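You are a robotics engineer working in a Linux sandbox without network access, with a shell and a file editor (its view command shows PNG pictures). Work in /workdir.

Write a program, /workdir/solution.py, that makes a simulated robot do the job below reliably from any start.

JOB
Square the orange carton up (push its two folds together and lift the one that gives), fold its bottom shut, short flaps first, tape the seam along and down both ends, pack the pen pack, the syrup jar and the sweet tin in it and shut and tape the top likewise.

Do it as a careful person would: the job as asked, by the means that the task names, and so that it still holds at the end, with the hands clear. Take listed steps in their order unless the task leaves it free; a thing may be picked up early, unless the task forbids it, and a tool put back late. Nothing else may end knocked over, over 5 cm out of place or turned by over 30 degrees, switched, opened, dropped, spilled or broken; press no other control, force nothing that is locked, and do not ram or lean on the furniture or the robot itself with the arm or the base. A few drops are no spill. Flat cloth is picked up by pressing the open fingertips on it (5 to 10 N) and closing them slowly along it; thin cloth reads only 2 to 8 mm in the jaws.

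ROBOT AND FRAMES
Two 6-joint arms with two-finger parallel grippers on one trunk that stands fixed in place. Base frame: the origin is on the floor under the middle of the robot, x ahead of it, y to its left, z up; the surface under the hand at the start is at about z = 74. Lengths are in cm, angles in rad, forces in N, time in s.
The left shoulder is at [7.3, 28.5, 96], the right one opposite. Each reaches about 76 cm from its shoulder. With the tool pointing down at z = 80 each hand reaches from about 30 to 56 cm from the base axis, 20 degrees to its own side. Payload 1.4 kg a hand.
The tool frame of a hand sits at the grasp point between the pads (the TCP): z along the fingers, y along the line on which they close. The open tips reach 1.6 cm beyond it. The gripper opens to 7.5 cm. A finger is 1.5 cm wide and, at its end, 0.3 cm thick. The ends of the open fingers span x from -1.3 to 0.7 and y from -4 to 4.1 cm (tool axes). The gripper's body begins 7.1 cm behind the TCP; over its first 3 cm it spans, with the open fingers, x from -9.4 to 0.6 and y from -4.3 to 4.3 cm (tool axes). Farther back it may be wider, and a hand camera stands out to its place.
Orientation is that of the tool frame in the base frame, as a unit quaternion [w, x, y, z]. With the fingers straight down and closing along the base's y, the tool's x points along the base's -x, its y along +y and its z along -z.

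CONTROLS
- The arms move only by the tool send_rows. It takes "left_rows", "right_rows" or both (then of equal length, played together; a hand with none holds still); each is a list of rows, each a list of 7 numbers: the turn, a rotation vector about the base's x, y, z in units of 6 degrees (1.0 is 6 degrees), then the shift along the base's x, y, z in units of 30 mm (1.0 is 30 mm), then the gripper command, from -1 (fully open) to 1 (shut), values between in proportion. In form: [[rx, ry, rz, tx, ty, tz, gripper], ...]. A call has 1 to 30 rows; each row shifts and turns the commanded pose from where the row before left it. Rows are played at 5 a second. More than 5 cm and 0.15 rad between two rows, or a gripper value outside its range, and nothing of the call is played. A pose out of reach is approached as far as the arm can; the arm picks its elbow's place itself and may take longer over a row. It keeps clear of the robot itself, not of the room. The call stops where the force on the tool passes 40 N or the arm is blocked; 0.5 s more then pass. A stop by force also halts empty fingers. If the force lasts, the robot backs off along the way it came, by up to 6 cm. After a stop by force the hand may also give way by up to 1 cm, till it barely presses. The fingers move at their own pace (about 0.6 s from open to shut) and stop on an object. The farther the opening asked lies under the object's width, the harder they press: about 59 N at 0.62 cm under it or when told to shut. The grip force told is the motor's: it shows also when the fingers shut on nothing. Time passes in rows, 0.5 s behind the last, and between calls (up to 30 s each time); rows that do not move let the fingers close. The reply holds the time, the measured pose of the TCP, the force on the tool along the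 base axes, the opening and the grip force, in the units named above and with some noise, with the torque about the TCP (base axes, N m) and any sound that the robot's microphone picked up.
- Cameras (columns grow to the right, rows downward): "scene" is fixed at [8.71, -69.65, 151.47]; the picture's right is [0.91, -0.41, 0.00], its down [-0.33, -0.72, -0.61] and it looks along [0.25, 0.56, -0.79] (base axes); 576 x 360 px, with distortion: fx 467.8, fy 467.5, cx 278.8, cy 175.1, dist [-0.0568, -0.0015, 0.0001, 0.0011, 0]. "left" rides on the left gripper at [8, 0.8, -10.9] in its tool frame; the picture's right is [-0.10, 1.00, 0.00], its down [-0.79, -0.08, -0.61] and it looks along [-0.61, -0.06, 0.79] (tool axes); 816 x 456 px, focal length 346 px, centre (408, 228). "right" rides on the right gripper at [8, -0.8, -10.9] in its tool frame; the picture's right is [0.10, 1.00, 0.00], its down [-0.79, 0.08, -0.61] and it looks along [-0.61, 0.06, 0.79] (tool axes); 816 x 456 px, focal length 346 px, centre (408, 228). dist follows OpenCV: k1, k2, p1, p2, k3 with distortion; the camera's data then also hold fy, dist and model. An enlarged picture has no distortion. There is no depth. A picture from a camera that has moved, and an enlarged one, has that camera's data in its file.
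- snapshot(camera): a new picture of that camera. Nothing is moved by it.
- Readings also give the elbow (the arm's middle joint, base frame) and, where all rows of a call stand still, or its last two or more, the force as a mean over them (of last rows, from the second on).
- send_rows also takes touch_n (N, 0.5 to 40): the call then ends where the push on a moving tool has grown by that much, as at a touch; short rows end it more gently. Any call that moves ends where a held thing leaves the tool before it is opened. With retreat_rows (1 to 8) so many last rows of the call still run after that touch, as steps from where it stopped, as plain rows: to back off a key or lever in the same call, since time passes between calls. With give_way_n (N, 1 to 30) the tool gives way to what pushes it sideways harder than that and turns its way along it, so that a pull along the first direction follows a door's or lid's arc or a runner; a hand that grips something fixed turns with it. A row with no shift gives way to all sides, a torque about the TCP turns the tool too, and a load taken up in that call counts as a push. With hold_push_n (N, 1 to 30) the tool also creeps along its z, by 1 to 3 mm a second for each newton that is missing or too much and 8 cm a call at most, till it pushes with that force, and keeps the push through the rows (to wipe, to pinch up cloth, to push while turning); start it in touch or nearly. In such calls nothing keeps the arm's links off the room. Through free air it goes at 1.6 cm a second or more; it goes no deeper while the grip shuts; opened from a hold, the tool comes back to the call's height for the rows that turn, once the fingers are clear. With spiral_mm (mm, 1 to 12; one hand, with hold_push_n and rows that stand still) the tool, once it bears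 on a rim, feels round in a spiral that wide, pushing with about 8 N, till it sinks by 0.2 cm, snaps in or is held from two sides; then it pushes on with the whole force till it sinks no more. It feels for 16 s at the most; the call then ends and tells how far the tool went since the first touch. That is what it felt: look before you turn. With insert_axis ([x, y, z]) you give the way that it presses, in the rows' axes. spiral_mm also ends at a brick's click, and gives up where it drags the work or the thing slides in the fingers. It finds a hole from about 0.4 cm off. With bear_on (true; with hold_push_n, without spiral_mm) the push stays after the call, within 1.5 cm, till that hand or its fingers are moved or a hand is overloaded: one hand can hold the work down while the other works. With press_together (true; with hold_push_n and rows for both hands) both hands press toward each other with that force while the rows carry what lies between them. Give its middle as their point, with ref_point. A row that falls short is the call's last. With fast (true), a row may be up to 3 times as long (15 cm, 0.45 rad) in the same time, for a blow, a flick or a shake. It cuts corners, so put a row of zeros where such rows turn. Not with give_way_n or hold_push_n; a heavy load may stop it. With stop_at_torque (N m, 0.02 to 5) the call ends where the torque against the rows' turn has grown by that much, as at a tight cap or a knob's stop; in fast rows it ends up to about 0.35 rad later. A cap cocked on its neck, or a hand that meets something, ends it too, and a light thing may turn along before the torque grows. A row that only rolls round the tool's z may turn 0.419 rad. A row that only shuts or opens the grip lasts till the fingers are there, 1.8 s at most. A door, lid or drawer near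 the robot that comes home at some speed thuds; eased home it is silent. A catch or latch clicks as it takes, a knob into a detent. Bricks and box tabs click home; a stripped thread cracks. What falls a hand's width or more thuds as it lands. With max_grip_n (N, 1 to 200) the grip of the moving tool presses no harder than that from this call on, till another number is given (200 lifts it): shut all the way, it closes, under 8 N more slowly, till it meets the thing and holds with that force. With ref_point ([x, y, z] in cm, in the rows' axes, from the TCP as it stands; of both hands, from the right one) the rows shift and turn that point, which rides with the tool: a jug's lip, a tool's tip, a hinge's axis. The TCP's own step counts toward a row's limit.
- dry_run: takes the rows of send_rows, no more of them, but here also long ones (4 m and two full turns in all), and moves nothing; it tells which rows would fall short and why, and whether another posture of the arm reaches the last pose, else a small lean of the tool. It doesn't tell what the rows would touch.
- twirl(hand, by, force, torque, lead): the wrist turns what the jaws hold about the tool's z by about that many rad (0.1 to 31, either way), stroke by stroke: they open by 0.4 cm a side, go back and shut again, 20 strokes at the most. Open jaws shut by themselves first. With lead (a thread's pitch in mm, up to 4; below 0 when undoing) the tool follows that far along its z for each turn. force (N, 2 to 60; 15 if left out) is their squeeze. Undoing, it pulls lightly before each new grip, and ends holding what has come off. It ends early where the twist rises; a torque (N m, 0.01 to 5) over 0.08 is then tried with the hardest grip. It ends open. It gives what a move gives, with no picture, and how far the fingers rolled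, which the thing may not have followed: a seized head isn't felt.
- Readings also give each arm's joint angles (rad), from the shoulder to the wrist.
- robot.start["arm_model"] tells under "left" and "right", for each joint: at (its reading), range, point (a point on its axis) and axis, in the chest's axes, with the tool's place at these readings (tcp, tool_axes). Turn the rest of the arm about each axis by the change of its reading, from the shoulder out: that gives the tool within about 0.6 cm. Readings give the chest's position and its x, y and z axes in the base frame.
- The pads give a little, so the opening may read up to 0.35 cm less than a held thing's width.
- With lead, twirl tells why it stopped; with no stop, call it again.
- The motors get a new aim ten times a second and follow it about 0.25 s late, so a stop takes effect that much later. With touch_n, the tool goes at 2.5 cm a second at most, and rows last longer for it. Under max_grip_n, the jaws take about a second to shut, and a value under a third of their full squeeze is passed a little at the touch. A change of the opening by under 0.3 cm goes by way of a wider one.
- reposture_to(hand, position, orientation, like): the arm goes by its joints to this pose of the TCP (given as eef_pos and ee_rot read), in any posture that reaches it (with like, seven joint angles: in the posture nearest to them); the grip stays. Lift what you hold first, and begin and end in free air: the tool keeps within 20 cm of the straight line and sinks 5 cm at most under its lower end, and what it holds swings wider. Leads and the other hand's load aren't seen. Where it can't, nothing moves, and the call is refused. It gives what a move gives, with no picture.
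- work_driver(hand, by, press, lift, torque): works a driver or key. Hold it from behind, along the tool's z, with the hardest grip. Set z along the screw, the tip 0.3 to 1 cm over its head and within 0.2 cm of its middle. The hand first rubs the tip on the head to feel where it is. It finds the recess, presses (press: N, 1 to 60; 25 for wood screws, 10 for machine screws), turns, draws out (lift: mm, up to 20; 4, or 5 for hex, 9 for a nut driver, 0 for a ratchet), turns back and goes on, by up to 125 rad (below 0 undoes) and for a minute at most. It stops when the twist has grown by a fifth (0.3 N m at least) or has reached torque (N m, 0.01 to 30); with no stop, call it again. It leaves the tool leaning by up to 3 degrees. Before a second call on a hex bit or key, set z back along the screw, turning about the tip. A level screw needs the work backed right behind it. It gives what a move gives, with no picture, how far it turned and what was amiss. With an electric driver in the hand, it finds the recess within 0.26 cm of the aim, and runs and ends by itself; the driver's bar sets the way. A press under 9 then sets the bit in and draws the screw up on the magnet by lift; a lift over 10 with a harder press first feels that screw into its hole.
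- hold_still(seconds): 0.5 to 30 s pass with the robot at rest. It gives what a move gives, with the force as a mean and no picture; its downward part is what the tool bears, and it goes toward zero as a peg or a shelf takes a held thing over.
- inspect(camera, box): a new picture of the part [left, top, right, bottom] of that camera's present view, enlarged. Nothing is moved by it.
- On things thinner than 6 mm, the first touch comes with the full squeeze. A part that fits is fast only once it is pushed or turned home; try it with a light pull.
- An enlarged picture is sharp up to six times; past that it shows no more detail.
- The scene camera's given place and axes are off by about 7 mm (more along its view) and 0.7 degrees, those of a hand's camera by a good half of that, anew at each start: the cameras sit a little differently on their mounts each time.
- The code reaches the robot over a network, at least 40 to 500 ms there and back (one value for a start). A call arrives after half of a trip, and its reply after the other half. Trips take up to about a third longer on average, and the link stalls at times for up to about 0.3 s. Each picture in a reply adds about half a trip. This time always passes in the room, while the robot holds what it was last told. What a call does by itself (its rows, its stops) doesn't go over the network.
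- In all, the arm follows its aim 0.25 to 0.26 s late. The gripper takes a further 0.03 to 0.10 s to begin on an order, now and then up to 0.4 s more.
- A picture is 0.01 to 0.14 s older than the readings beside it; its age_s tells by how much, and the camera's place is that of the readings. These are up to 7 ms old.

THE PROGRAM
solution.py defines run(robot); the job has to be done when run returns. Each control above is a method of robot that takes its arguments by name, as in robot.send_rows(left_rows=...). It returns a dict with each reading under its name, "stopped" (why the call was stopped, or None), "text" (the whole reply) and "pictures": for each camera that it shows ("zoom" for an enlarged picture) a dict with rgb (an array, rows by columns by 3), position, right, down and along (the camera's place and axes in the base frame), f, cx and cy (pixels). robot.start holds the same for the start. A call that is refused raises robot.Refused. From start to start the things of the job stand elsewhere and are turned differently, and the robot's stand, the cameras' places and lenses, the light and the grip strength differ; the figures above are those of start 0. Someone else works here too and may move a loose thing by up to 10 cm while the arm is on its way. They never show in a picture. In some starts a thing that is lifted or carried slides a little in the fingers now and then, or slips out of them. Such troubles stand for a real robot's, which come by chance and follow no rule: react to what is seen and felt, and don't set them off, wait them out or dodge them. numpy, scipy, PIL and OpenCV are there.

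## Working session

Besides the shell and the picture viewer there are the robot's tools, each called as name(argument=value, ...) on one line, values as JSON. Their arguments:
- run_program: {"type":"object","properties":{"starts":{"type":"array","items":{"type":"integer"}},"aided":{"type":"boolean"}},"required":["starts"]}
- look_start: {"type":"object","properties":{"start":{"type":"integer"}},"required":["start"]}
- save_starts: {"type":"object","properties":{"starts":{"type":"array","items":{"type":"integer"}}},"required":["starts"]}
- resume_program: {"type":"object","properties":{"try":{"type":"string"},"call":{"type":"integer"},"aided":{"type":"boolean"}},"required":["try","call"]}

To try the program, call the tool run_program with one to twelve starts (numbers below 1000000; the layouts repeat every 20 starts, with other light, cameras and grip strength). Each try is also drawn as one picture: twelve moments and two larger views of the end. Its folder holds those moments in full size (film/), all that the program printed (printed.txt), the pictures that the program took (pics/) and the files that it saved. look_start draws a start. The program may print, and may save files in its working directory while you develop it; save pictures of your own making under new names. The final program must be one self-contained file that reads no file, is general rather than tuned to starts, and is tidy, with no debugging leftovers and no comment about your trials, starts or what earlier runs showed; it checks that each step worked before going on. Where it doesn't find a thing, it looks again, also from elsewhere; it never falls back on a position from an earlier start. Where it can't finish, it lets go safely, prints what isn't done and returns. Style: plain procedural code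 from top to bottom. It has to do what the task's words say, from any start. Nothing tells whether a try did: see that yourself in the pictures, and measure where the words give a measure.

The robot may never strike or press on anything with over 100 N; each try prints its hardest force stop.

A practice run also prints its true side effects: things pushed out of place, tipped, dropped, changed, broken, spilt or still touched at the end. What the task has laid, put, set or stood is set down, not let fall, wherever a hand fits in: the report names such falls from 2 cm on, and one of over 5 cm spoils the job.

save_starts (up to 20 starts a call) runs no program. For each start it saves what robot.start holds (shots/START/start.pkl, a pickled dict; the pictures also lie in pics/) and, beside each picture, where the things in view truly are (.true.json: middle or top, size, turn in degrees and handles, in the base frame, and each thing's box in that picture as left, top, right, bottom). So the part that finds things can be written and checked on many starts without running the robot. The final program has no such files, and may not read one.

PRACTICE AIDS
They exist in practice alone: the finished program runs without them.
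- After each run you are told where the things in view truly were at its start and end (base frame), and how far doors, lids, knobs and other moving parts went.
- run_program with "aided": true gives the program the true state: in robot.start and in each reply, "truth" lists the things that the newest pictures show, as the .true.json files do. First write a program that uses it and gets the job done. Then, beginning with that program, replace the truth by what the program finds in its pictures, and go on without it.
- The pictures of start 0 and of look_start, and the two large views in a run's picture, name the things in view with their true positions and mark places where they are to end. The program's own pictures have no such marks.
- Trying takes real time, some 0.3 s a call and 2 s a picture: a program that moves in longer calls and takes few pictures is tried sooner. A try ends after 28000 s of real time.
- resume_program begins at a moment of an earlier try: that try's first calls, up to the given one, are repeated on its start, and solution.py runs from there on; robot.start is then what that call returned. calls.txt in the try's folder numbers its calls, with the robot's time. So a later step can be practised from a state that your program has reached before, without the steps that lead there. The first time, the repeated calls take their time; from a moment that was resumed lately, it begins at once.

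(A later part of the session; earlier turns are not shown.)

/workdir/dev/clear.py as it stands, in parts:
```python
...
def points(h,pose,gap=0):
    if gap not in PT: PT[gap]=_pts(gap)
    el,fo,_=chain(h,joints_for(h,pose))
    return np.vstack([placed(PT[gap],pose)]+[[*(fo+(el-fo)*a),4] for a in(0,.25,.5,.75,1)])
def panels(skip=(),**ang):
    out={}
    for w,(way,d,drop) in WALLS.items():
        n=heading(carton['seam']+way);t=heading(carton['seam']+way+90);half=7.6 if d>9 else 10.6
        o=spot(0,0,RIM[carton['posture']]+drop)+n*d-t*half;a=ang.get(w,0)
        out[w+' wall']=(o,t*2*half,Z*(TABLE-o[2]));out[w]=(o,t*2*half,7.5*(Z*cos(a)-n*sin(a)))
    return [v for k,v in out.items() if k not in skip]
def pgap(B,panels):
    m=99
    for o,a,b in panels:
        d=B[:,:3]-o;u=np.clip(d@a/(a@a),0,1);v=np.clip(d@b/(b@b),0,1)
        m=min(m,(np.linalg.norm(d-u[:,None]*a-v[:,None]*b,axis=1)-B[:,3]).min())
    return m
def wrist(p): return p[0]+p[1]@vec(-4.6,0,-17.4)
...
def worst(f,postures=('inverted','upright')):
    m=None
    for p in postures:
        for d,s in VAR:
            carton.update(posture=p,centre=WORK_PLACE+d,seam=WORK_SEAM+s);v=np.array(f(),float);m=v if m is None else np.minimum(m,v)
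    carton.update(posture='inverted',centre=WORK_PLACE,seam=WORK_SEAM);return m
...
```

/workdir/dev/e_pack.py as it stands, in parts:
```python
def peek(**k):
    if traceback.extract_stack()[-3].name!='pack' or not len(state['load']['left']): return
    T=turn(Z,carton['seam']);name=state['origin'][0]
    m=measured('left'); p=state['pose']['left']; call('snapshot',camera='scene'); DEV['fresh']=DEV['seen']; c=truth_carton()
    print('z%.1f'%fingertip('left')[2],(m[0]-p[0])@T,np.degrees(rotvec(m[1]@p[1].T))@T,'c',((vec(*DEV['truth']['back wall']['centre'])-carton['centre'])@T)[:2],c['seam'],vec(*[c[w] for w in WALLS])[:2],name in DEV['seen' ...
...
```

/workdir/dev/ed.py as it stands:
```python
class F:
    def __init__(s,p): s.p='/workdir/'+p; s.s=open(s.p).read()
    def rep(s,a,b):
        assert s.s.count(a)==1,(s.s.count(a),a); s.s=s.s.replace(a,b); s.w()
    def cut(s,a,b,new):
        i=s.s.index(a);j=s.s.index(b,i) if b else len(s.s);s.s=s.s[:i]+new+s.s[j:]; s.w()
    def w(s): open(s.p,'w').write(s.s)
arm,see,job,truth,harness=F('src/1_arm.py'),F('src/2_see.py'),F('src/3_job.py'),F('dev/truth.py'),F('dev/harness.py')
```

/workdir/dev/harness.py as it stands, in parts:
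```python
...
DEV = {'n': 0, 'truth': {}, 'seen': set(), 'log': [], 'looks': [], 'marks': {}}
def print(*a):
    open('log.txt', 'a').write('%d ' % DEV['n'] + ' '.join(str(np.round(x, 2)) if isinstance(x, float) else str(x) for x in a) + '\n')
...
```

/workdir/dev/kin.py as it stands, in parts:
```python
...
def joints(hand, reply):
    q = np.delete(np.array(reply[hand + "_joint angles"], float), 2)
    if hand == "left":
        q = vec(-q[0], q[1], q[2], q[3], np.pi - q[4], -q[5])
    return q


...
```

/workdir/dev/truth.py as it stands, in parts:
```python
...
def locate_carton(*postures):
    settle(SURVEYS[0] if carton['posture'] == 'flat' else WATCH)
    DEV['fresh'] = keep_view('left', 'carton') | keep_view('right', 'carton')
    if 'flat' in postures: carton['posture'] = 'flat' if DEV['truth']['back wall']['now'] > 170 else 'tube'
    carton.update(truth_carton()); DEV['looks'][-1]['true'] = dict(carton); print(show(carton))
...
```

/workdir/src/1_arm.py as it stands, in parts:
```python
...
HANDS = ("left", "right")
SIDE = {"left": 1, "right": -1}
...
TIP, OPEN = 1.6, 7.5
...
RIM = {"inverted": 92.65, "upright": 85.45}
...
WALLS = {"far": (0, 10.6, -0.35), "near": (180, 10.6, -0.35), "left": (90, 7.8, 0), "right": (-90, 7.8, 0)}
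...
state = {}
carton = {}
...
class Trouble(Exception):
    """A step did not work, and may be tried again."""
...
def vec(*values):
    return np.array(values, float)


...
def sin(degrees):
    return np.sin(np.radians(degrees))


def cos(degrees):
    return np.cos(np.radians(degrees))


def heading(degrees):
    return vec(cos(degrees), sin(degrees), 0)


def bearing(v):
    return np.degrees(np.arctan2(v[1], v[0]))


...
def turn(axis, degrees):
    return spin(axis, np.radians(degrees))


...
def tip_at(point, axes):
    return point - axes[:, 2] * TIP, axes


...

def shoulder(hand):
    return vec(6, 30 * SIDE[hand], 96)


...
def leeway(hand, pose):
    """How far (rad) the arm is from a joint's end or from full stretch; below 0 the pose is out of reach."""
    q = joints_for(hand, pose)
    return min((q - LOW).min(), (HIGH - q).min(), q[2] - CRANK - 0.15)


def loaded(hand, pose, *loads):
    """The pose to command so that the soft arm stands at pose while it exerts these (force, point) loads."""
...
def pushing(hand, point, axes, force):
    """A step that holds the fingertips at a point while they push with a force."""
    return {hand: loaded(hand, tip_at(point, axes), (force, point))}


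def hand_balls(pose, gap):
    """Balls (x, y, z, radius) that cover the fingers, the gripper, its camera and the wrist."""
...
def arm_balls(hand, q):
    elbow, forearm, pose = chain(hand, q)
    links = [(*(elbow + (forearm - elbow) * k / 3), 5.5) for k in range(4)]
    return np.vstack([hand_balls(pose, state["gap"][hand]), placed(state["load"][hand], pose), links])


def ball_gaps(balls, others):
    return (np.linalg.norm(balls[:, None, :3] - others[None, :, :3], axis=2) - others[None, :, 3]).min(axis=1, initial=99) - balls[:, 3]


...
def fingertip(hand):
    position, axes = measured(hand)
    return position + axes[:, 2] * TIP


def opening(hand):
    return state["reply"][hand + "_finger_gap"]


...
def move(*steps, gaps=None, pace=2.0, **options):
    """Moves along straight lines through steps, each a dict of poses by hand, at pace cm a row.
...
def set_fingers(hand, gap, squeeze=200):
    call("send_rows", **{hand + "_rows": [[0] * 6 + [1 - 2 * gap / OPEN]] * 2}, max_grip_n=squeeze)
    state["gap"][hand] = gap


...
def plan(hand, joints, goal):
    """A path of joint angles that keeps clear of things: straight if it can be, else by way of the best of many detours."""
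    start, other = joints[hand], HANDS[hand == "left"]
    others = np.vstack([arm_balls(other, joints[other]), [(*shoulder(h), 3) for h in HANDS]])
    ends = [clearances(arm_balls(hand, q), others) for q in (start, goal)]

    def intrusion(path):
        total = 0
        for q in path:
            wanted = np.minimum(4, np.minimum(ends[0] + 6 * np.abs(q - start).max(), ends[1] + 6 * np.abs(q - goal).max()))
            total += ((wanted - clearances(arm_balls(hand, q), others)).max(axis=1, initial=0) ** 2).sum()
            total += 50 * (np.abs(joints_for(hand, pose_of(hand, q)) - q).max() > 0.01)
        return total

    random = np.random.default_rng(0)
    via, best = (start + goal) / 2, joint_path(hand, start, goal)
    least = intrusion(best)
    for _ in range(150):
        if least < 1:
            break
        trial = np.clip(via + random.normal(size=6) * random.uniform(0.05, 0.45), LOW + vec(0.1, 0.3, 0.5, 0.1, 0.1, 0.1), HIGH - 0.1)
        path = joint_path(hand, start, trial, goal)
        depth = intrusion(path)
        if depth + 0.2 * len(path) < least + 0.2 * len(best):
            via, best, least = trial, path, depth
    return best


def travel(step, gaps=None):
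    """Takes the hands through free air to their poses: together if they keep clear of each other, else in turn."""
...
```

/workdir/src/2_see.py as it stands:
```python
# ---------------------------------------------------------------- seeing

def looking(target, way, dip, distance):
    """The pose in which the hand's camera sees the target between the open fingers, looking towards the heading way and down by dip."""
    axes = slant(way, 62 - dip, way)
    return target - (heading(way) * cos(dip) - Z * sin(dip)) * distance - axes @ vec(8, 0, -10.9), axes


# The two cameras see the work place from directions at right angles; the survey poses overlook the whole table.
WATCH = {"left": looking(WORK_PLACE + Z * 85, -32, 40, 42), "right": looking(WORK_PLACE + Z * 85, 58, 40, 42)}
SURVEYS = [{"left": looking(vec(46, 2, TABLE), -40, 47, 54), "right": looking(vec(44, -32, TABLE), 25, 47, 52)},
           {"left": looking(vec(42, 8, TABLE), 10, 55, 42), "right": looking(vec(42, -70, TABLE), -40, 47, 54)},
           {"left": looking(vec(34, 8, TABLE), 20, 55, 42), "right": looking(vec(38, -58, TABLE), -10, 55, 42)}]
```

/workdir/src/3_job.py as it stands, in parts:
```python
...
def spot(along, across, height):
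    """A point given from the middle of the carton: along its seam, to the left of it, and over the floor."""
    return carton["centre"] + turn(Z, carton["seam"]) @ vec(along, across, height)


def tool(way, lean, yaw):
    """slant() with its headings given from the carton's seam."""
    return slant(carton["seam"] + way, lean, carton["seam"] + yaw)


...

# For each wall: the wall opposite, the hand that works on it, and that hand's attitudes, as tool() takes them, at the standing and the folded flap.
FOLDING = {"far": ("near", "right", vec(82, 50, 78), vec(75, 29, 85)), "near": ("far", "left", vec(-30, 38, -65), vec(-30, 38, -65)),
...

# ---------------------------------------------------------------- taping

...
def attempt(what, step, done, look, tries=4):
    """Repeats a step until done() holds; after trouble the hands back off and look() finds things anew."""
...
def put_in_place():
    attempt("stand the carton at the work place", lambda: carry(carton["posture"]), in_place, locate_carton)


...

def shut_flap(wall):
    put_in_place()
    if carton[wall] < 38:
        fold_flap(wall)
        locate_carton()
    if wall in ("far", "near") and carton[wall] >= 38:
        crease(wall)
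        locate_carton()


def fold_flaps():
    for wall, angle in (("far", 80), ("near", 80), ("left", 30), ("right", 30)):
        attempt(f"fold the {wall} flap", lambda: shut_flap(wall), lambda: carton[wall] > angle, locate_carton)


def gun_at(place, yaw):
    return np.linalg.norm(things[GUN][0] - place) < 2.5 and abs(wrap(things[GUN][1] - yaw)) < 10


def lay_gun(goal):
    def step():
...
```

```bash
cd /workdir && cat > /tmp/e.py <<'E'
from ed import *
job.cut('# For each wall: the wall opposite','# ---------------------------------------------------------------- taping','''# For each flap: the hand that folds it, and that hand's attitudes, as tool() takes them, while the flap stands and once it lies.
FOLDING = {"near": ("left", vec(-30, 38, -65), vec(-30, 38, -65)), "far": ("right", vec(82, 50, 78), vec(88, 29, 88)),
           "left": ("left", vec(-55, 48, 10), vec(-55, 48, 10)), "right": ("right", vec(90, 42, 90), vec(90, 42, 90))}
# For each flap: where the other hand steadies the carton meanwhile (along, across, over the rim), from where it comes, and its attitude.
STEADYING = {"near": (vec(10.6, 0, 4.6), vec(0, 0, 5.5), (90, 48, 90)), "far": (vec(-3, 7.7, 4.5), vec(0, 0, 5.5), (0, 32, 0)),
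             "left": (vec(0, -8.2, -1.8), vec(0, -3.5, 0), (90, 42, 90)), "right": (vec(0, 8.2, -1.8), vec(0, 3.5, 0), (-55, 48, 10))}
SHORT_FLAPS = ("near", "far")


def flap_point(wall, angle, radius):
    """A point on the middle line of a flap that is folded in by an angle, and the way in which it folds on."""
    way, distance, drop = WALLS[wall]
    out = heading(carton["seam"] + way)
    return spot(0, 0, RIM[carton["posture"]] + drop + radius * cos(angle)) + out * (distance - radius * sin(angle)), -out * cos(angle) - Z * sin(angle)


def on_flap(wall, angle, radius, force=0):
    """A step that puts the fingers on the outside of a flap. Fingers that lean along the far flap meet its edge beside their tips."""
    hand, standing, lying = FOLDING[wall]
    point, inward = flap_point(wall, angle, radius)
    share = np.clip(angle / 50, 0, 1)
    aside = heading(carton["seam"] + 90) * (2.5 - 2 * share) * (wall == "far")
    return pushing(hand, point + aside, tool(*standing + (lying - standing) * share), inward * force)


def steadying(wall, push=0, twist=0, away=0):
    """A step in which the other hand bears the push on a flap: it grips a standing flap, or leans on the wall opposite."""
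    hand = other(FOLDING[wall][0])
    place, approach, attitude = STEADYING[wall]
    point = spot(*place + approach * away + Z * RIM[carton["posture"]])
    hinge, inward = flap_point(wall, 0, 0)
    return {hand: loaded(hand, tip_at(point, turn(Z, twist) @ tool(*attitude)), (inward * -push, hinge if wall in SHORT_FLAPS else point))}


def fold_flap(wall):
    """Folds a flap flat, from where it springs half way back. The push follows the flap, and grows only while the flap lags.

    A short flap binds between the long ones unless the carton is square, so the carton is worked to and fro when it does.
    """
    hand = FOLDING[wall][0]
    hinge, inward = flap_point(wall, 0, 0)
    move(on_flap(wall, -35, 6.3), {**steadying(wall), **on_flap(wall, -8, 5)})
    angle, radius, force, twist = -8, 5, 1, 0
    for _ in range(26):
        move({**steadying(wall, force * cos(angle), twist), **on_flap(wall, angle + 11, radius, force)}, pace=1)
        tip = fingertip(hand) - hinge
        gain = bearing((tip[2], tip @ inward)) - angle
        angle, radius = angle + gain, np.clip(radius + 0.6 * (5 - np.hypot(tip[2], tip @ inward)), 3.5, 6.2)
        force = np.clip(force + 0.2 * (11 - gain), 0, 10)
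        twist = -np.copysign(min(abs(twist) + 3, 9), twist) if wall == "near" and gain < 4 and angle > 30 else twist / 2
        DEV.setdefault("fold", []).append(f"{angle:.0f}/{force:.0f}" + "t" * (abs(twist) > 2))
        if angle > 78 + 4 * (wall in SHORT_FLAPS):
            break
    print("folded", *DEV.pop("fold"))
    move({**steadying(wall), **on_flap(wall, angle / 2, 5.5)}, on_flap(wall, angle / 2 - 22, 6), on_flap(wall, angle / 2 - 22, 10.5))
    if angle < 70:
        raise Trouble(f"the {wall} flap stuck")
    carton[wall] = 48


def crease(wall):
    """Pinches a short flap against the inside of its wall, so that it springs back no farther than flat."""
    hand = FOLDING[wall][0]
    end, side = (1 if wall == "far" else -1), SIDE[hand]
    along, across = heading(carton["seam"]), heading(carton["seam"] + 90)
    hinge = spot(10.6 * end, 2 * side, RIM[carton["posture"]] - 0.35)

    def inner_finger(inward, rise, force=0, gap=OPEN):
        lean = 1.6 * max(rise - 1, 0)
        axes = turn(across, -10 if wall == "far" else 3 - lean) @ tool(-90 * side, 22 + lean, -90 * side)
        point = hinge - along * end * inward + Z * rise
        return {hand: loaded(hand, tip_at(point + axes[:, 1] * side * end * gap / 2, axes), (Z * -force, point))}

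    travel(inner_finger(3.5, 9.5), gaps={hand: OPEN})
    move(*[inner_finger(*at) for at in ((3.5, 5.5), (3.8, 3.3, 1), (4.5, 1.8, 4), (4.7, 0, 5), (4.4, -2, 5), (4, -3.2, 5))], pace=1)
    gaps = list(np.linspace(OPEN, 0.8, 12)) + [0.8] * 4
    try:
        move(*[inner_finger(min(gap - 0.3, 4), -3.2, 3, gap) for gap in gaps], gaps={hand: gaps}, max_grip_n=25)
    except Trouble as trouble:
        if "left the tool" not in str(trouble):
            raise
        move(*[inner_finger(0.5, -3.2, 3, 0.8)] * 6, gaps={hand: 0.8})
    pinched = opening(hand)
    print("pinched", pinched, state["reply"][hand + "_gripper_force"])
    gaps = np.linspace(1, OPEN, 7)
    move(*[inner_finger(min(gap - 0.3, 3.8), -2.7, 1, gap) for gap in gaps], gaps={hand: gaps}, max_grip_n=200)
    move(inner_finger(4.5, 0), inner_finger(4.5, 3), inner_finger(4, 9.5))
    if not 0.8 < pinched < 2.6:
        raise Trouble(f"the fingers did not pinch the {wall} flap")
    carton[wall] = 90


def shut_flap(wall):
    hand = FOLDING[wall][0]
    helper = other(hand)
    travel({**steadying(wall, away=1), **on_flap(wall, -19, 11)}, gaps={hand: OPEN * (wall == "right"), helper: OPEN * (wall != "right")})
    if wall in SHORT_FLAPS:
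        move(steadying(wall))
        set_fingers(helper, 0, 45)
        print("hold", opening(helper))
    fold_flap(wall)
    if wall in SHORT_FLAPS:
        crease(wall)
        move(*[steadying(wall, twist=twist) for twist in (5, -5, 0)], pace=1)
        set_fingers(helper, OPEN)
    move(steadying(wall, away=1))
    locate_carton()


''')
job.cut('def shut_flap(wall):\n    put_in_place()','def gun_at','''def fold_flaps():
    def step():
        put_in_place()
        shut_flap(wall)

    for wall in FOLDING:
        attempt(f"fold the {wall} flap", step, lambda: carton[wall] > (80 if wall in SHORT_FLAPS else 30), locate_carton)


''')
arm.rep('''def shoulder(hand):''','''def other(hand):
    return HANDS[hand == "left"]


def shoulder(hand):''')
arm.rep('''    start, other = joints[hand], HANDS[hand == "left"]
    others = np.vstack([arm_balls(other, joints[other]),''','''    start = joints[hand]
    others = np.vstack([arm_balls(other(hand), joints[other(hand)]),''')
E
./py /tmp/e.py; echo "def experiment(): steps(0,4)" | ./mk; cat > /tmp/a.py <<'E'
from clear import *
done={}
for w in FOLDING:
    h=FOLDING[w][0];oh=other(h);gap=OPEN if w=='right' else 0
    print(w,'leeway, gap, wrists, balls | stop leeway, away')
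    for ang,r,F in((-19,11,0),(-35,6.3,0),(12,5,6),(55,5,9),(88,5,10),(18,10.5,0)):
        def f():
            p,n=flap_point(w,ang,r);ideal=on_flap(w,ang,r)[h];pose=on_flap(w,ang,r,F)[h];st=steadying(w,F*cos(ang))[oh]
            B=points(h,ideal,gap);g=pgap(B,panels([w]+list(done)*(ang>70),**done))
            return min(leeway(h,pose),leeway(h,ideal)),g,np.linalg.norm(wrist(pose)-wrist(st)),ball_gaps(hand_balls(pose,gap),hand_balls(st,0)).min(),leeway(oh,st),leeway(oh,steadying(w,away=1)[oh])
        print('  ',ang,np.round(worst(f),2).tolist())
    done[w]=90 if w in('far','near') else 50
E
./py /tmp/a.py | head -14
```

```text
near leeway, gap, wrists, balls | stop leeway, away
   -19 [0.61, 8.07, 36.73, 19.63, 0.77, 0.47]
   -35 [0.54, 6.08, 36.18, 18.94, 0.77, 0.47]
   12 [0.67, 4.5, 29.77, 10.61, 0.68, 0.47]
   55 [0.71, 3.28, 27.5, 8.92, 0.7, 0.47]
   88 [0.65, 2.44, 29.62, 13.12, 0.77, 0.47]
   18 [0.7, 7.12, 30.51, 12.97, 0.77, 0.47]
far leeway, gap, wrists, balls | stop leeway, away
   -19 [0.22, 4.0, 27.82, 11.04, 0.77, 0.55]
   -35 [0.59, 2.11, 27.82, 9.98, 0.77, 0.55]
   12 [0.7, 2.33, 22.22, 3.21, 0.93, 0.55]
   55 [0.28, 2.98, 19.08, 1.82, 0.91, 0.55]
   88 [0.49, 2.21, 20.64, 4.91, 0.78, 0.55]
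   18 [0.48, 5.36, 22.3, 5.13, 0.77, 0.55]
```

```bash
cd /workdir && sed -i 's/"far": (vec(-3, 7.7, 4.5)/"far": (vec(-6, 7.7, 4.5)/' src/3_job.py; echo "def experiment(): steps(0,4)" | ./mk
```

```text
(no output)
```

run_program(starts=[5,6,19,1], aided=true)

```text
start 5: the program ran to its end; ended at 439 s after 200 calls; force stops 0; side effects: none; picture: runs/068_start5/film.png
truly, at the start (base frame, cm): orange carton middle [48.9, -13.7, 74.2], turned -81.0 degrees; pen pack middle [61.1, 6.4, 75.1], turned -178.0 degrees; orange carton inside top [44.0, -14.5, 81.8], turned -81.0 degrees; syrup jar middle [50.7, 20.3, 75.9], turned 130.0 degrees; sweet tin middle [47.5, 2.7, 75.4], turned -25.0 degrees; orange carton front bottom flap middle [39.7, -15.2, 74.2], turned to 0.0 degrees (shut 90.0, open 0.0); orange carton left bottom flap middle [39.6, -12.2, 74.8], turned to 0.0 degrees (shut 90.0, open 0.0); orange carton back bottom flap middle [42.1, -30.0, 75.1], turned to 0.0 degrees (shut 90.0, open 0.0); orange carton left wall middle [48.5, -10.7, 74.8], turned to 2.0 degrees (shut 90.0, open 0.0); orange carton back wall middle [51.3, -28.5, 75.1], turned to 178.0 degrees (shut 90.0, open 0.0); orange carton right wall middle [51.8, -31.5, 74.4], turned to 2.0 degrees (shut 90.0, open 0.0); orange carton left top flap middle [57.3, -9.3, 74.8], turned to 0.0 degrees (shut 90.0, open 0.0); orange carton front top flap middle [58.2, -12.2, 74.2], turned to 0.0 degrees (shut 90.0, open 0.0); orange carton back top flap middle [60.6, -27.0, 75.1], turned to 0.0 degrees (shut 90.0, open 0.0); red tape gun middle [47.9, -56.4, 76.9], turned -21.0 degrees
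truly, at the end (base frame, cm): orange carton middle [42.7, 4.7, 87.1], turned 172.0 degrees; pen pack middle [36.1, 20.0, 75.1], turned -179.0 degrees; syrup jar middle [50.7, 20.3, 75.9], turned 130.0 degrees; sweet tin middle [57.7, 16.1, 75.4], turned -5.0 degrees; orange carton back bottom flap middle [35.9, -9.0, 96.5], turned to 0.8 degrees (shut 90.0, open 0.0); orange carton right bottom flap middle [28.8, -0.6, 96.1], turned to 1.3 degrees (shut 90.0, open 0.0); orange carton back wall middle [35.9, -9.1, 87.1], turned to 108.5 degrees (shut 90.0, open 0.0); orange carton right wall middle [28.7, -0.6, 87.1], turned to 71.5 degrees (shut 90.0, open 0.0); orange carton front bottom flap middle [42.6, 4.2, 96.4], turned to 7.5 degrees (shut 90.0, open 0.0); orange carton left bottom flap middle [49.9, -3.8, 96.1], turned to -0.9 degrees (shut 90.0, open 0.0); orange carton back top flap middle [35.9, -9.1, 77.8], turned to 0.7 degrees (shut 90.0, open 0.0); orange carton right top flap middle [28.7, -0.6, 78.1], turned to -0.8 degrees (shut 90.0, open 0.0); orange carton left wall middle [49.9, -3.8, 87.1], turned to 71.5 degrees (shut 90.0, open 0.0); orange carton front top flap middle [42.8, 5.2, 77.7], turned to -8.7 degrees (shut 90.0, open 0.0); orange carton left top flap middle [49.8, -3.8, 78.1], turned to 0.9 degrees (shut 90.0, open 0.0)
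truly, parts that move: orange carton front bottom flap turns from 90 (shut) to 0 (open) degrees: 0 at the start, 0 to 18.9 on the way, 7.5 at the end; orange carton left bottom flap turns from 90 (shut) to 0 (open) degrees: 0 at the start, -7.4 to 0.1 on the way, -0.9 at the end; orange carton back bottom flap turns from 90 (shut) to 0 (open) degrees: 0 at the start, -1.4 to 2 on the way, 0.8 at the end; orange carton left wall turns from 90 (shut) to 0 (open) degrees: 2 at the start, 2 to 127.8 on the way, 71.5 at the end; orange carton back wall turns from 90 (shut) to 0 (open) degrees: 178 at the start, 52.2 to 178 on the way, 108.5 at the end; orange carton right wall turns from 90 (shut) to 0 (open) degrees: 2 at the start, 2 to 127.8 on the way, 71.5 at the end; orange carton left top flap turns from 90 (shut) to 0 (open) degrees: 0 at the start, 0 to 3.2 on the way, 0.9 at the end; orange carton front top flap turns from 90 (shut) to 0 (open) degrees: 0 at the start, -21.5 to 0.1 on the way, -8.7 at the end

start 6: the program ran to its end; ended at 374 s after 220 calls; force stops 0; side effects: none; picture: runs/068_start6/film.png
truly, at the start (base frame, cm): pen pack middle [59.3, 13.6, 75.1], turned -83.0 degrees; orange carton inside top [37.9, -21.3, 81.8], turned -102.0 degrees; syrup jar middle [34.2, 9.0, 75.9], turned 12.0 degrees; sweet tin middle [57.2, -6.3, 75.4], turned -74.0 degrees; orange carton left bottom flap middle [34.6, -17.5, 74.8], turned to 0.0 degrees (shut 90.0, open 0.0); orange carton front bottom flap middle [33.6, -20.3, 74.2], turned to 0.0 degrees (shut 90.0, open 0.0); orange carton back bottom flap middle [30.4, -35.0, 75.1], turned to 0.0 degrees (shut 90.0, open 0.0); orange carton left wall middle [43.4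, -19.4, 74.8], turned to 2.0 degrees (shut 90.0, open 0.0); orange carton back wall middle [39.5, -37.0, 75.1], turned to 178.0 degrees (shut 90.0, open 0.0); orange carton right bottom flap middle [30.1, -38.0, 74.4], turned to -0.0 degrees (shut 90.0, open 0.0); orange carton right wall middle [38.9, -39.9, 74.4], turned to 2.0 degrees (shut 90.0, open 0.0); orange carton left top flap middle [52.2, -21.3, 74.8], turned to 0.0 degrees (shut 90.0, open 0.0); orange carton front top flap middle [51.9, -24.4, 74.2], turned to 0.0 degrees (shut 90.0, open 0.0); orange carton back top flap middle [48.7, -39.0, 75.1], turned to 0.0 degrees (shut 90.0, open 0.0); orange carton right top flap middle [47.7, -41.9, 74.4], turned to -0.0 degrees (shut 90.0, open 0.0)
truly, at the end (base frame, cm): orange carton middle [42.9, 7.9, 87.1], turned 153.0 degrees; pen pack middle [42.1, 20.9, 75.1], turned -1.0 degrees; orange carton inside top [39.4, 1.1, 92.1], turned 153.0 degrees; syrup jar middle [30.4, 20.5, 75.9], turned 32.0 degrees; sweet tin middle [57.9, 20.7, 75.4], turned -49.0 degrees; orange carton back bottom flap middle [36.5, -3.0, 95.4], turned to 45.0 degrees (shut 90.0, open 0.0); orange carton right bottom flap middle [32.9, 4.2, 92.3], turned to 89.8 degrees (shut 90.0, open 0.0); orange carton right wall middle [29.6, 6.1, 87.1], turned to 87.4 degrees (shut 90.0, open 0.0); orange carton back wall middle [35.3, -5.4, 87.1], turned to 92.6 degrees (shut 90.0, open 0.0); orange carton front bottom flap middle [41.6, 5.5, 95.4], turned to 46.1 degrees (shut 90.0, open 0.0); orange carton left bottom flap middle [45.3, -1.7, 92.1], turned to 92.8 degrees (shut 90.0, open 0.0); orange carton right top flap middle [29.6, 6.1, 78.2], turned to 0.1 degrees (shut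 90.0, open 0.0); orange carton left wall middle [48.6, -3.6, 87.1], turned to 87.4 degrees (shut 90.0, open 0.0); orange carton back top flap middle [35.3, -5.3, 77.8], turned to 1.5 degrees (shut 90.0, open 0.0); orange carton front top flap middle [42.8, 7.9, 77.8], turned to 0.6 degrees (shut 90.0, open 0.0); orange carton left top flap middle [48.6, -3.6, 78.2], turned to 0.0 degrees (shut 90.0, open 0.0)
truly, parts that move: orange carton left bottom flap turns from 90 (shut) to 0 (open) degrees: 0 at the start, 0 to 172 on the way, 92.8 at the end; orange carton front bottom flap turns from 90 (shut) to 0 (open) degrees: 0 at the start, -1.1 to 90.4 on the way, 46.1 at the end; orange carton back bottom flap turns from 90 (shut) to 0 (open) degrees: 0 at the start, -3.7 to 90.1 on the way, 45 at the end; orange carton left wall turns from 90 (shut) to 0 (open) degrees: 2 at the start, 2 to 134.6 on the way, 87.4 at the end; orange carton back wall turns from 90 (shut) to 0 (open) degrees: 178 at the start, 45.4 to 178 on the way, 92.6 at the end; orange carton right bottom flap turns from 90 (shut) to 0 (open) degrees: -0 at the start, -0 to 165.8 on the way, 89.8 at the end; orange carton right wall turns from 90 (shut) to 0 (open) degrees: 2 at the start, 2 to 134.6 on the way, 87.4 at the end; orange carton left top flap turns from 90 (shut) to 0 (open) degrees: 0 at the start, 0 to 0 on the way, 0 at the end

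start 19: the program ran to its end; ended at 289 s after 166 calls; force stops 0; side effects: none; picture: runs/068_start19/film.png
truly, at the start (base frame, cm): pen pack middle [52.9, 9.7, 75.1], turned 44.0 degrees; orange carton inside top [28.9, -26.3, 81.8], turned -70.0 degrees; syrup jar middle [43.1, -7.9, 75.9], turned -151.0 degrees; sweet tin middle [33.7, 2.4, 75.4], turned -41.0 degrees; orange carton back bottom flap middle [29.7, -41.9, 75.1], turned to 0.0 degrees (shut 90.0, open 0.0); orange carton back wall middle [38.6, -38.7, 75.1], turned to 178.0 degrees (shut 90.0, open 0.0); orange carton front bottom flap middle [24.7, -27.8, 74.2], turned to 0.0 degrees (shut 90.0, open 0.0); orange carton left bottom flap middle [24.1, -24.8, 74.8], turned to 0.0 degrees (shut 90.0, open 0.0); orange carton left wall middle [32.5, -21.8, 74.8], turned to 2.0 degrees (shut 90.0, open 0.0); orange carton back top flap middle [47.4, -35.6, 75.1], turned to 0.0 degrees (shut 90.0, open 0.0); orange carton front top flap middle [42.4, -21.4, 74.2], turned to 0.0 degrees (shut 90.0, open 0.0); orange carton left top flap middle [41.0, -18.7, 74.8], turned to 0.0 degrees (shut 90.0, open 0.0); red tape gun middle [40.1, -66.9, 76.9], turned 15.0 degrees; leaflet middle [71.0, -39.1, 87.3], turned -83.0 degrees
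truly, at the end (base frame, cm): orange carton middle [43.5, 8.4, 87.1], turned 151.0 degrees; pen pack middle [42.0, 20.3, 75.1], turned -178.0 degrees; orange carton inside top [39.7, 1.7, 92.1], turned 151.0 degrees; syrup jar middle [29.8, 20.3, 75.9], turned -128.0 degrees; sweet tin middle [58.1, 20.6, 75.4], turned -6.0 degrees; orange carton back bottom flap middle [36.7, -2.2, 95.4], turned to 45.6 degrees (shut 90.0, open 0.0); orange carton right bottom flap middle [33.4, 5.1, 92.3], turned to 90.1 degrees (shut 90.0, open 0.0); orange carton right wall middle [30.1, 7.2, 87.1], turned to 87.4 degrees (shut 90.0, open 0.0); orange carton back wall middle [35.4, -4.6, 87.1], turned to 92.6 degrees (shut 90.0, open 0.0); orange carton front bottom flap middle [42.3, 6.2, 95.6], turned to 41.8 degrees (shut 90.0, open 0.0); orange carton left bottom flap middle [45.5, -1.3, 92.2], turned to 91.9 degrees (shut 90.0, open 0.0); orange carton right top flap middle [30.2, 7.2, 78.2], turned to 0.1 degrees (shut 90.0, open 0.0); orange carton left wall middle [48.8, -3.4, 87.1], turned to 87.4 degrees (shut 90.0, open 0.0); orange carton back top flap middle [35.4, -4.7, 77.8], turned to -0.5 degrees (shut 90.0, open 0.0); orange carton front top flap middle [43.5, 8.3, 77.8], turned to 1.8 degrees (shut 90.0, open 0.0); orange carton left top flap middle [48.8, -3.4, 78.2], turned to 0.0 degrees (shut 90.0, open 0.0)
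truly, parts that move: orange carton back bottom flap turns from 90 (shut) to 0 (open) degrees: 0 at the start, 0 to 90.3 on the way, 45.6 at the end; orange carton back wall turns from 90 (shut) to 0 (open) degrees: 178 at the start, 50.2 to 178 on the way, 92.6 at the end; orange carton front bottom flap turns from 90 (shut) to 0 (open) degrees: 0 at the start, -2.2 to 84.9 on the way, 41.8 at the end; orange carton left bottom flap turns from 90 (shut) to 0 (open) degrees: 0 at the start, 0 to 172 on the way, 91.9 at the end; orange carton left wall turns from 90 (shut) to 0 (open) degrees: 2 at the start, 2 to 129.8 on the way, 87.4 at the end; orange carton back top flap turns from 90 (shut) to 0 (open) degrees: 0 at the start, -0.6 to 0.7 on the way, -0.5 at the end; orange carton front top flap turns from 90 (shut) to 0 (open) degrees: 0 at the start, 0 to 2.3 on the way, 1.8 at the end; orange carton left top flap turns from 90 (shut) to 0 (open) degrees: 0 at the start, 0 to 0 on the way, 0 at the end

start 1: the program ran to its end; ended at 313 s after 160 calls; force stops 0; side effects: none; picture: runs/068_start1/film.png
truly, at the start (base frame, cm): pen pack middle [53.8, 8.3, 75.1], turned -105.0 degrees; orange carton inside top [35.7, -14.3, 81.8], turned -101.0 degrees; syrup jar middle [54.1, 28.2, 75.9], turned 59.0 degrees; sweet tin middle [42.8, 4.9, 75.4], turned -177.0 degrees; orange carton front bottom flap middle [31.4, -13.5, 74.2], turned to 0.0 degrees (shut 90.0, open 0.0); orange carton left bottom flap middle [32.3, -10.6, 74.8], turned to 0.0 degrees (shut 90.0, open 0.0); orange carton back bottom flap middle [28.5, -28.2, 75.1], turned to 0.0 degrees (shut 90.0, open 0.0); orange carton left wall middle [41.1, -12.3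, 74.8], turned to 2.0 degrees (shut 90.0, open 0.0); orange carton back wall middle [37.8, -30.0, 75.1], turned to 178.0 degrees (shut 90.0, open 0.0); orange carton right bottom flap middle [28.4, -31.3, 74.4], turned to -0.0 degrees (shut 90.0, open 0.0); orange carton right wall middle [37.2, -33.0, 74.4], turned to 2.0 degrees (shut 90.0, open 0.0); orange carton front top flap middle [49.8, -17.0, 74.2], turned to 0.0 degrees (shut 90.0, open 0.0); orange carton left top flap middle [50.0, -14.0, 74.8], turned to 0.0 degrees (shut 90.0, open 0.0); orange carton back top flap middle [47.0, -31.7, 75.1], turned to 0.0 degrees (shut 90.0, open 0.0); orange carton right top flap middle [46.0, -34.6, 74.4], turned to -0.0 degrees (shut 90.0, open 0.0); red tape gun middle [47.3, -56.0, 76.9], turned 23.0 degrees
truly, at the end (base frame, cm): orange carton middle [42.7, 8.2, 87.1], turned 158.0 degrees; pen pack middle [40.1, 28.0, 75.1], turned -178.0 degrees; orange carton inside top [39.8, 1.0, 92.1], turned 158.0 degrees; syrup jar middle [54.1, 28.2, 75.9], turned 59.0 degrees; sweet tin middle [57.9, 19.8, 75.4], turned -154.0 degrees; orange carton back bottom flap middle [37.3, -3.6, 95.7], turned to 38.5 degrees (shut 90.0, open 0.0); orange carton right bottom flap middle [33.1, 3.6, 92.4], turned to 89.5 degrees (shut 90.0, open 0.0); orange carton right wall middle [29.6, 5.1, 87.1], turned to 87.4 degrees (shut 90.0, open 0.0); orange carton back wall middle [36.4, -5.8, 87.1], turned to 92.6 degrees (shut 90.0, open 0.0); orange carton front bottom flap middle [41.8, 5.8, 95.6], turned to 41.4 degrees (shut 90.0, open 0.0); orange carton left bottom flap middle [46.0, -1.2, 92.4], turned to 89.0 degrees (shut 90.0, open 0.0); orange carton right top flap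 middle [29.6, 5.1, 78.2], turned to 0.1 degrees (shut 90.0, open 0.0); orange carton left wall middle [49.4, -2.8, 87.1], turned to 87.4 degrees (shut 90.0, open 0.0); orange carton back top flap middle [36.4, -5.8, 77.8], turned to 0.6 degrees (shut 90.0, open 0.0); orange carton front top flap middle [42.7, 8.1, 77.8], turned to 1.0 degrees (shut 90.0, open 0.0); orange carton left top flap middle [49.4, -2.8, 78.2], turned to 0.0 degrees (shut 90.0, open 0.0)
truly, parts that move: orange carton front bottom flap turns from 90 (shut) to 0 (open) degrees: 0 at the start, -1.8 to 84.2 on the way, 41.4 at the end; orange carton left bottom flap turns from 90 (shut) to 0 (open) degrees: 0 at the start, 0 to 161.4 on the way, 89 at the end; orange carton back bottom flap turns from 90 (shut) to 0 (open) degrees: 0 at the start, -3 to 78.6 on the way, 38.5 at the end; orange carton left wall turns from 90 (shut) to 0 (open) degrees: 2 at the start, 2 to 129.4 on the way, 87.4 at the end; orange carton back wall turns from 90 (shut) to 0 (open) degrees: 178 at the start, 50.6 to 178 on the way, 92.6 at the end; orange carton right bottom flap turns from 90 (shut) to 0 (open) degrees: -0 at the start, -0 to 167.7 on the way, 89.5 at the end; orange carton right wall turns from 90 (shut) to 0 (open) degrees: 2 at the start, 2 to 129.4 on the way, 87.4 at the end; orange carton front top flap turns from 90 (shut) to 0 (open) degrees: 0 at the start, 0 to 1.9 on the way, 1 at the end
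```

```bash
cd /workdir && ./lg "" "grip|clamp|held|^[0-9] " | cut -c1-1500
```

```text
#### runs/068_start1
29 == 2 52s 05:24:53|32 fla [39.2 -22.7] se-11|38 fla [37.9 -10.8] |47 down 0 -0.04 36.19|48 pushed 0.14 35.92|49 lifted 15 1.45 10.86|57 tub [37.4 -6.7] se-1 sh4
57 == 3 123s 05:26:29|65 inv [37.9 1.5] se-19 sh15 le2
65 == 4 147s 05:26:57|72 inv [40.2 1.1] se-24 sh6 le2|75 hold 0.26|88 folded -0/2 7/2 12/4 19/4 27/5 36/5 42/6 50/7 57/8 63/9 72/9 99/6|92 pinched 1.16 3.6|100 inv [39.5 1. ] se-22 sh2 fa1 ne90 le1 ri-2|103 hold 0.26|114 folded -7/3 0/4 13/3 16/5 28/5 38/5 55/4 71/3 80/3 91/3|118 pinched 1.68 7.3|126 inv [39.7 0.3] se-20 sh2 fa89 ne90 le-1 ri-1|138 folded -5/3 -1/4 3/5 7/7 14/8 24/8 35/8 48/7 64/6 84/5|143 inv [39.8 0.9] se-19 sh2 fa89 ne90 le41 ri2|155 folded -1/2 6/3 12/4 19/4 26/5 35/6 46/6 54/6 66/6 81/5|160 inv [39.5 1.2] se-22 sh3 fa89 ne90 le41 ri38
160 == end 312s 05:30:42|
#### runs/068_start19
40 == 2 68s 05:25:10|43 fla [36.1 -31.6] se20|50 fla [38.3 -11.2] se1|59 down 0 -0.14 36.7|60 pushed 0.07 36.2|61 lifted 15 1.63 11.47|69 tub [37.3 -6.3] se2 sh4
69 == 3 136s 05:26:41|77 inv [39.9 1.4] se-27 sh-5
77 == 4 159s 05:27:06|80 hold 0.25|92 folded 2/1 8/2 14/3 18/5 24/6 33/6 41/7 48/7 59/7 72/7 86/6|96 pinched 0.84 15.3|104 inv [39.5 1.5] se-26 sh2 fa1 ne89|107 hold 0.27|118 folded -9/3 1/4 16/3 19/4 21/6 29/7 52/4 64/4 77/4 88/4|122 pinched 1.41 20.9|130 inv [39.4 1.1] se-25 sh3 fa92 ne89 le-1|143 folded -2/2 3/3 6/5 10/6 15/7 23/8 34/8 45/8 57/8 70/7 85/7|148 inv [39.8 1.8] se-27 sh2 fa92 ne89 le42 ri1|161 folded -2/2 3/3 7/5 12/6 16/7 21/8 29/9 40/9 50/9 65/8 81/7|166 inv [39.5 1.9] se-29 sh3 fa92 ne90 le42 ri46
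166 == end 288s 05:30:17|
#### runs/068_start5
33 syr [50.7 20.3] 0|33 pen [36.1 20. ] -179.0|33 swe [46.1 2. ] 0
43 == 2 78s 05:25:15|46 fla [50.1 -21.1] se9|52 fla [38. -10.8] se1|61 down 0 -0.17 37.16|62 pushed -0.02 36.74|63 lifted 15 1.51 11.59|71 tub [37. -5.5] se2 sh9
71 == 3 153s 05:26:55|79 inv [39.8 0.8] se-22 sh-3 ne1 ri1
79 == 4 178s 05:27:23|82 hold 0.26|91 folded 2/1 10/2 22/2 32/2 41/2 54/2 69/1 86/0|95 pinched 0.93 0.1|103 inv [39. -2.4] se-4 sh19 fa-1 ne1 le4 ri-1|110 inv [40.4 0.8] se-24 sh8 fa-1 ne1 le4 ri1|113 hold 0.26|123 folded 2/1 11/2 21/2 31/2 41/2 53/2 66/2 80/1 92/1|127 pinched 0.86 0.3|135 inv [39.4 -2.4] se-6 sh19 fa-1 ne1 le7 ri-1|142 inv [40.4 0.6] se-25 sh5 fa-1 ne1 le7 ri1|145 hold 0.26|155 folded 2/1 10/2 21/2 33/2 43/2 54/2 64/2 72/3 94/0|159 pinched 0.96 0.1|167 inv [39.2 -2.6] se-7 sh18 fa-1 ne1 le8 ri1|174 inv [40.3 0.8] se-26 sh7 fa-1 ne1 le7 ri1|177 hold 0.26|188 folded 2/1 10/2 21/2 32/2 44/2 54/2 61/3 68/3 74/4 85/4|192 pinched 1.02 0.1|200 inv [39.3 -2.2] se-8 sh18 fa-1 ne1 le8 ri1|200 EXC Defeat(several tries to fold the near flap failed) [experiment:1141, steps:1105, fold_flaps:978, attempt:947]|
#### runs/068_start6
41 == 2 73s 05:25:19|44 fla [41.2 -29.6] se-12|51 fla [38.5 -11.8] se-1|60 down 0 -0.08 36.24|61 pushed 0.2 35.84|62 lifted 15 0.87 9.53|70 tub [38.6 -6. ] se-3 sh5
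70 == 3 144s 05:26:58|78 inv [39.5 1.2] se-20 sh13 ne1 le1
78 == 4 167s 05:27:24|85 inv [40. 1.2] se-24 sh5 ne1 le2|88 hold 0.26|101 folded -2/2 2/3 6/5 12/6 18/7 25/8 31/9 39/9 48/10 56/10 63/10 84/8|105 pinched 1.26 3.3|113 inv [39.4 0.9] se-22 sh2 fa1 ne88 le-1 ri-2|116 hold 0.26|143 folded -9/3 -1/4 12/4 16/5 19/7 26/7 38/7 42/9 48/10 50/10 51/10 51/10 52/10 52/10 52/10 52/10 52/10 53/10 53/10 53/10 53/10 53/10 53/10 53/10 53/10 53/10|144 Trying again to fold the far flap: the far flap stuck.|150 inv [39.1 0.8] se-24 sh3 fa30 ne88 le1 ri-1|153 hold 0.28|170 folded 8/0 17/0 22/2 27/3 32/4 35/6 43/6 43/8 50/9 51/10 53/10 54/10 55/10 57/10 69/10 98/6|174 pinched 1.28 21.9|182 inv [39. 1.1] se-26 sh3 fa93 ne88 le1 ri-1|196 folded -2/2 1/4 4/5 8/7 11/8 15/10 21/10 32/10 41/10 53/10 69/9 79/9|201 inv [39.1 1.2] se-26 sh3 fa93 ne89 le46 ri1|215 folded 2/1 9/2 14/3 21/4 27/5 33/6 41/7 50/7 56/8 64/9 72/9 88/8|220 inv [39.1 1.2] se-27 sh3 fa93 ne90 le46 ri45
220 == end 373s 05:32:17|
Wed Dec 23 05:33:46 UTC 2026
```

```bash
cd /workdir && ./mk 068_start5 4 <<'E'
def experiment():
    DEV['film']=1; wall='near'; hand='left'; helper='right'
    travel({**steadying(wall, away=1), **on_flap(wall, -19, 11)}, gaps={hand: 0, helper: OPEN}); peek()
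    move(steadying(wall)); set_fingers(helper, 0, 45); peek()
    fold_flap(wall)
E
```

```text
resume at call 79
```

resume_program(try="068_start5", call=79, aided=true)

```text
start 5: the program ran to its end; ended at 216 s after 34 calls; force stops 0; side effects: kit carton left bottom is still touched; picture: runs/069_start5/film.png
truly, at the start (base frame, cm): orange carton middle [48.9, -13.7, 74.2], turned -81.0 degrees; pen pack middle [61.1, 6.4, 75.1], turned -178.0 degrees; orange carton inside top [44.0, -14.5, 81.8], turned -81.0 degrees; syrup jar middle [50.7, 20.3, 75.9], turned 130.0 degrees; sweet tin middle [47.5, 2.7, 75.4], turned -25.0 degrees; orange carton front bottom flap middle [39.7, -15.2, 74.2], turned to 0.0 degrees (shut 90.0, open 0.0); orange carton left bottom flap middle [39.6, -12.2, 74.8], turned to 0.0 degrees (shut 90.0, open 0.0); orange carton back bottom flap middle [42.1, -30.0, 75.1], turned to 0.0 degrees (shut 90.0, open 0.0); orange carton left wall middle [48.5, -10.7, 74.8], turned to 2.0 degrees (shut 90.0, open 0.0); orange carton back wall middle [51.3, -28.5, 75.1], turned to 178.0 degrees (shut 90.0, open 0.0); orange carton right wall middle [51.8, -31.5, 74.4], turned to 2.0 degrees (shut 90.0, open 0.0); orange carton left top flap middle [57.3, -9.3, 74.8], turned to 0.0 degrees (shut 90.0, open 0.0); orange carton front top flap middle [58.2, -12.2, 74.2], turned to 0.0 degrees (shut 90.0, open 0.0); orange carton back top flap middle [60.6, -27.0, 75.1], turned to 0.0 degrees (shut 90.0, open 0.0); red tape gun middle [47.9, -56.4, 76.9], turned -21.0 degrees
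truly, at the end (base frame, cm): orange carton middle [42.1, 3.5, 87.2], turned -179.0 degrees; pen pack middle [36.1, 20.0, 75.1], turned -179.0 degrees; syrup jar middle [50.7, 20.3, 75.9], turned 130.0 degrees; sweet tin middle [57.7, 16.1, 75.4], turned -5.0 degrees; orange carton left bottom flap middle [50.1, -3.7, 96.1], turned to -4.2 degrees (shut 90.0, open 0.0); orange carton left wall middle [49.8, -3.5, 87.2], turned to 66.0 degrees (shut 90.0, open 0.0); orange carton right bottom flap middle [28.5, -3.8, 96.2], turned to 0.8 degrees (shut 90.0, open 0.0); orange carton front bottom flap middle [42.1, 3.3, 96.6], turned to 1.4 degrees (shut 90.0, open 0.0); orange carton back bottom flap middle [36.2, -10.7, 96.5], turned to 0.5 degrees (shut 90.0, open 0.0); orange carton back wall middle [36.2, -10.7, 87.1], turned to 114.0 degrees (shut 90.0, open 0.0); orange carton right wall middle [28.5, -3.7, 87.2], turned to 66.0 degrees (shut 90.0, open 0.0); orange carton left top flap middle [49.8, -3.5, 78.2], turned to 0.0 degrees (shut 90.0, open 0.0); orange carton front top flap middle [42.1, 3.5, 77.8], turned to 0.0 degrees (shut 90.0, open 0.0); orange carton back top flap middle [36.2, -10.7, 77.8], turned to 0.4 degrees (shut 90.0, open 0.0); orange carton right top flap middle [28.5, -3.7, 78.2], turned to 0.4 degrees (shut 90.0, open 0.0); leaflet middle [79.1, -20.9, 87.3], turned -99.0 degrees
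truly, parts that move: orange carton front bottom flap turns from 90 (shut) to 0 (open) degrees: 0 at the start, 0 to 1.6 on the way, 1.4 at the end; orange carton left bottom flap turns from 90 (shut) to 0 (open) degrees: 0 at the start, -5 to 0.1 on the way, -4.2 at the end; orange carton back bottom flap turns from 90 (shut) to 0 (open) degrees: 0 at the start, 0 to 0.6 on the way, 0.5 at the end; orange carton left wall turns from 90 (shut) to 0 (open) degrees: 2 at the start, 2 to 127.8 on the way, 66 at the end; orange carton back wall turns from 90 (shut) to 0 (open) degrees: 178 at the start, 52.2 to 178 on the way, 114 at the end; orange carton right wall turns from 90 (shut) to 0 (open) degrees: 2 at the start, 2 to 127.8 on the way, 66 at the end; orange carton left top flap turns from 90 (shut) to 0 (open) degrees: 0 at the start, 0 to 0 on the way, 0 at the end; orange carton front top flap turns from 90 (shut) to 0 (open) degrees: 0 at the start, 0 to 0 on the way, 0 at the end
```

```bash
cd /workdir && cat runs/069*/log.txt | sed 's/  */ /g' | cut -c1-150; ./sheet 069 4 1 9 0.6 zoom
```

```text
81 [39.8 0.8] se-22 sh-3 ne1 ri1 l [-14.1 0. 10.1] F[ 1.5 -0.6 2.3] r [10.3 -0.2 10.3] F[-4.4 -3.9 -3.5]
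83 [39.8 0.8] se-22 sh-3 ne1 ri1 l [-14.1 -0. 10.1] F[ 0.5 -0.5 1.8] r [10.4 -0.1 4.5] F[6.4 6.4 2.9]
85 [39.2 0.2] se-18 sh4 fa-5 ne1 ri1 l [-14.2 -0.1 10.1] F[ 0.9 -1.1 0.3] r [10.3 -0.2 4.4] F[0.7 0.8 1.7]
87 [39.2 0.2] se-18 sh4 fa-5 ne1 ri1 l [-14.2 -0.1 4.9] F[ 3.6 -2.7 3.2] r [10.3 -0.2 4.4] F[2.1 1.8 0.3]
89 [39.2 0.2] se-18 sh4 fa-5 ne1 ri1 l [-11.6 -0. 4.4] F[-3.5 0.2 -0.9] r [10.3 -0.2 4.4] F[1.4 2. 0.6]
91 [38.8 -0.8] se-13 sh10 fa-5 ne1 ri1 l [-10.5 -0.2 4.6] F[ 1.3 -1.9 1.6] r [10.2 -0.1 4.4] F[-7.5 -4.6 -0.1]
93 [38.5 -2.3] se-5 sh18 fa-4 ne4 ri1 l [-9.7 -0.1 4.5] F[-2.3 -0.8 0.2] r [10.1 -0.2 4.4] F[-4.5 -3.5 -0.1]
95 [38.5 -3.5] se2 sh25 fa-4 ne4 ri1 l [-8.8 -0.1 4.2] F[-3.1 -0.2 0.6] r [10.1 -0.2 4.4] F[-1.8 -2.9 -0.7]
97 [38.5 -3.9] se4 sh27 fa-4 ne2 ri1 l [-8.1 -0.2 3.8] F[-3.2 -0.6 -0.1] r [10.1 -0.2 4.4] F[ 1.4 -0.7 0.4]
99 [38.8 -4. ] se5 sh28 fa-4 ne2 ri1 l [-7.8 -0.2 3. ] F[-4.7 1. -1.4] r [10.2 0. 4.4] F[ 0.4 -1. -0.9]
101 [39. -4.1] se6 sh29 fa-3 ne2 ri1 l [-7.5 -0.3 2.1] F[-7. 1.7 -2.4] r [10.4 0. 4.5] F[ 3.3 1. -0.5]
103 [39.5 -4.5] se7 sh31 fa-3 ne2 ri1 l [-6.7 -0.3 1.4] F[-1.4 -1.9 0.7] r [10.8 0. 4.5] F[-0. -1. 0.4]
105 [39.8 -5.2] se9 sh33 fa-3 ne1 ri1 l [-5.6 -0.7 0.8] F[-0.9 -1.9 3.2] r [11.2 -0.1 4.6] F[7. 6.5 1.3]
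107 [39.4 -5.5] se11 sh34 fa-4 ne1 le2 ri1 l [-5.3 -0.3 -0.6] F[ 0.1 -0.5 2.3] r [10.9 -0.3 4.5] F[5.7 4.9 0.7]
107 folded 2/1 11/2 22/2 31/2 40/2 51/2 66/2 77/2 93/1
109 [39.2 -4.6] se6 sh29 fa-4 ne1 le2 ri1 l [-6.6 0. 3.1] F[ 0.6 0.4 -3. ] r [10.7 -0.2 4.4] F[2. 0.5 0.3]
111 [39.2 -4. ] se3 sh26 fa-4 ne1 le2 ri1 l [-8.2 -0. 4.7] F[ 1.3 0.8 -1.2] r [10.7 -0.2 4.4] F[1.8 1.1 1.4]
113 [39.2 -3.6] se1 sh24 fa-4 ne1 le1 l [-6.4 -0.2 9.2] F[-5.9 0.9 -5.1] r [10.7 -0.1 4.5] F[0.7 1.7 0.9]
/workdir/runs/069_start5 8
```

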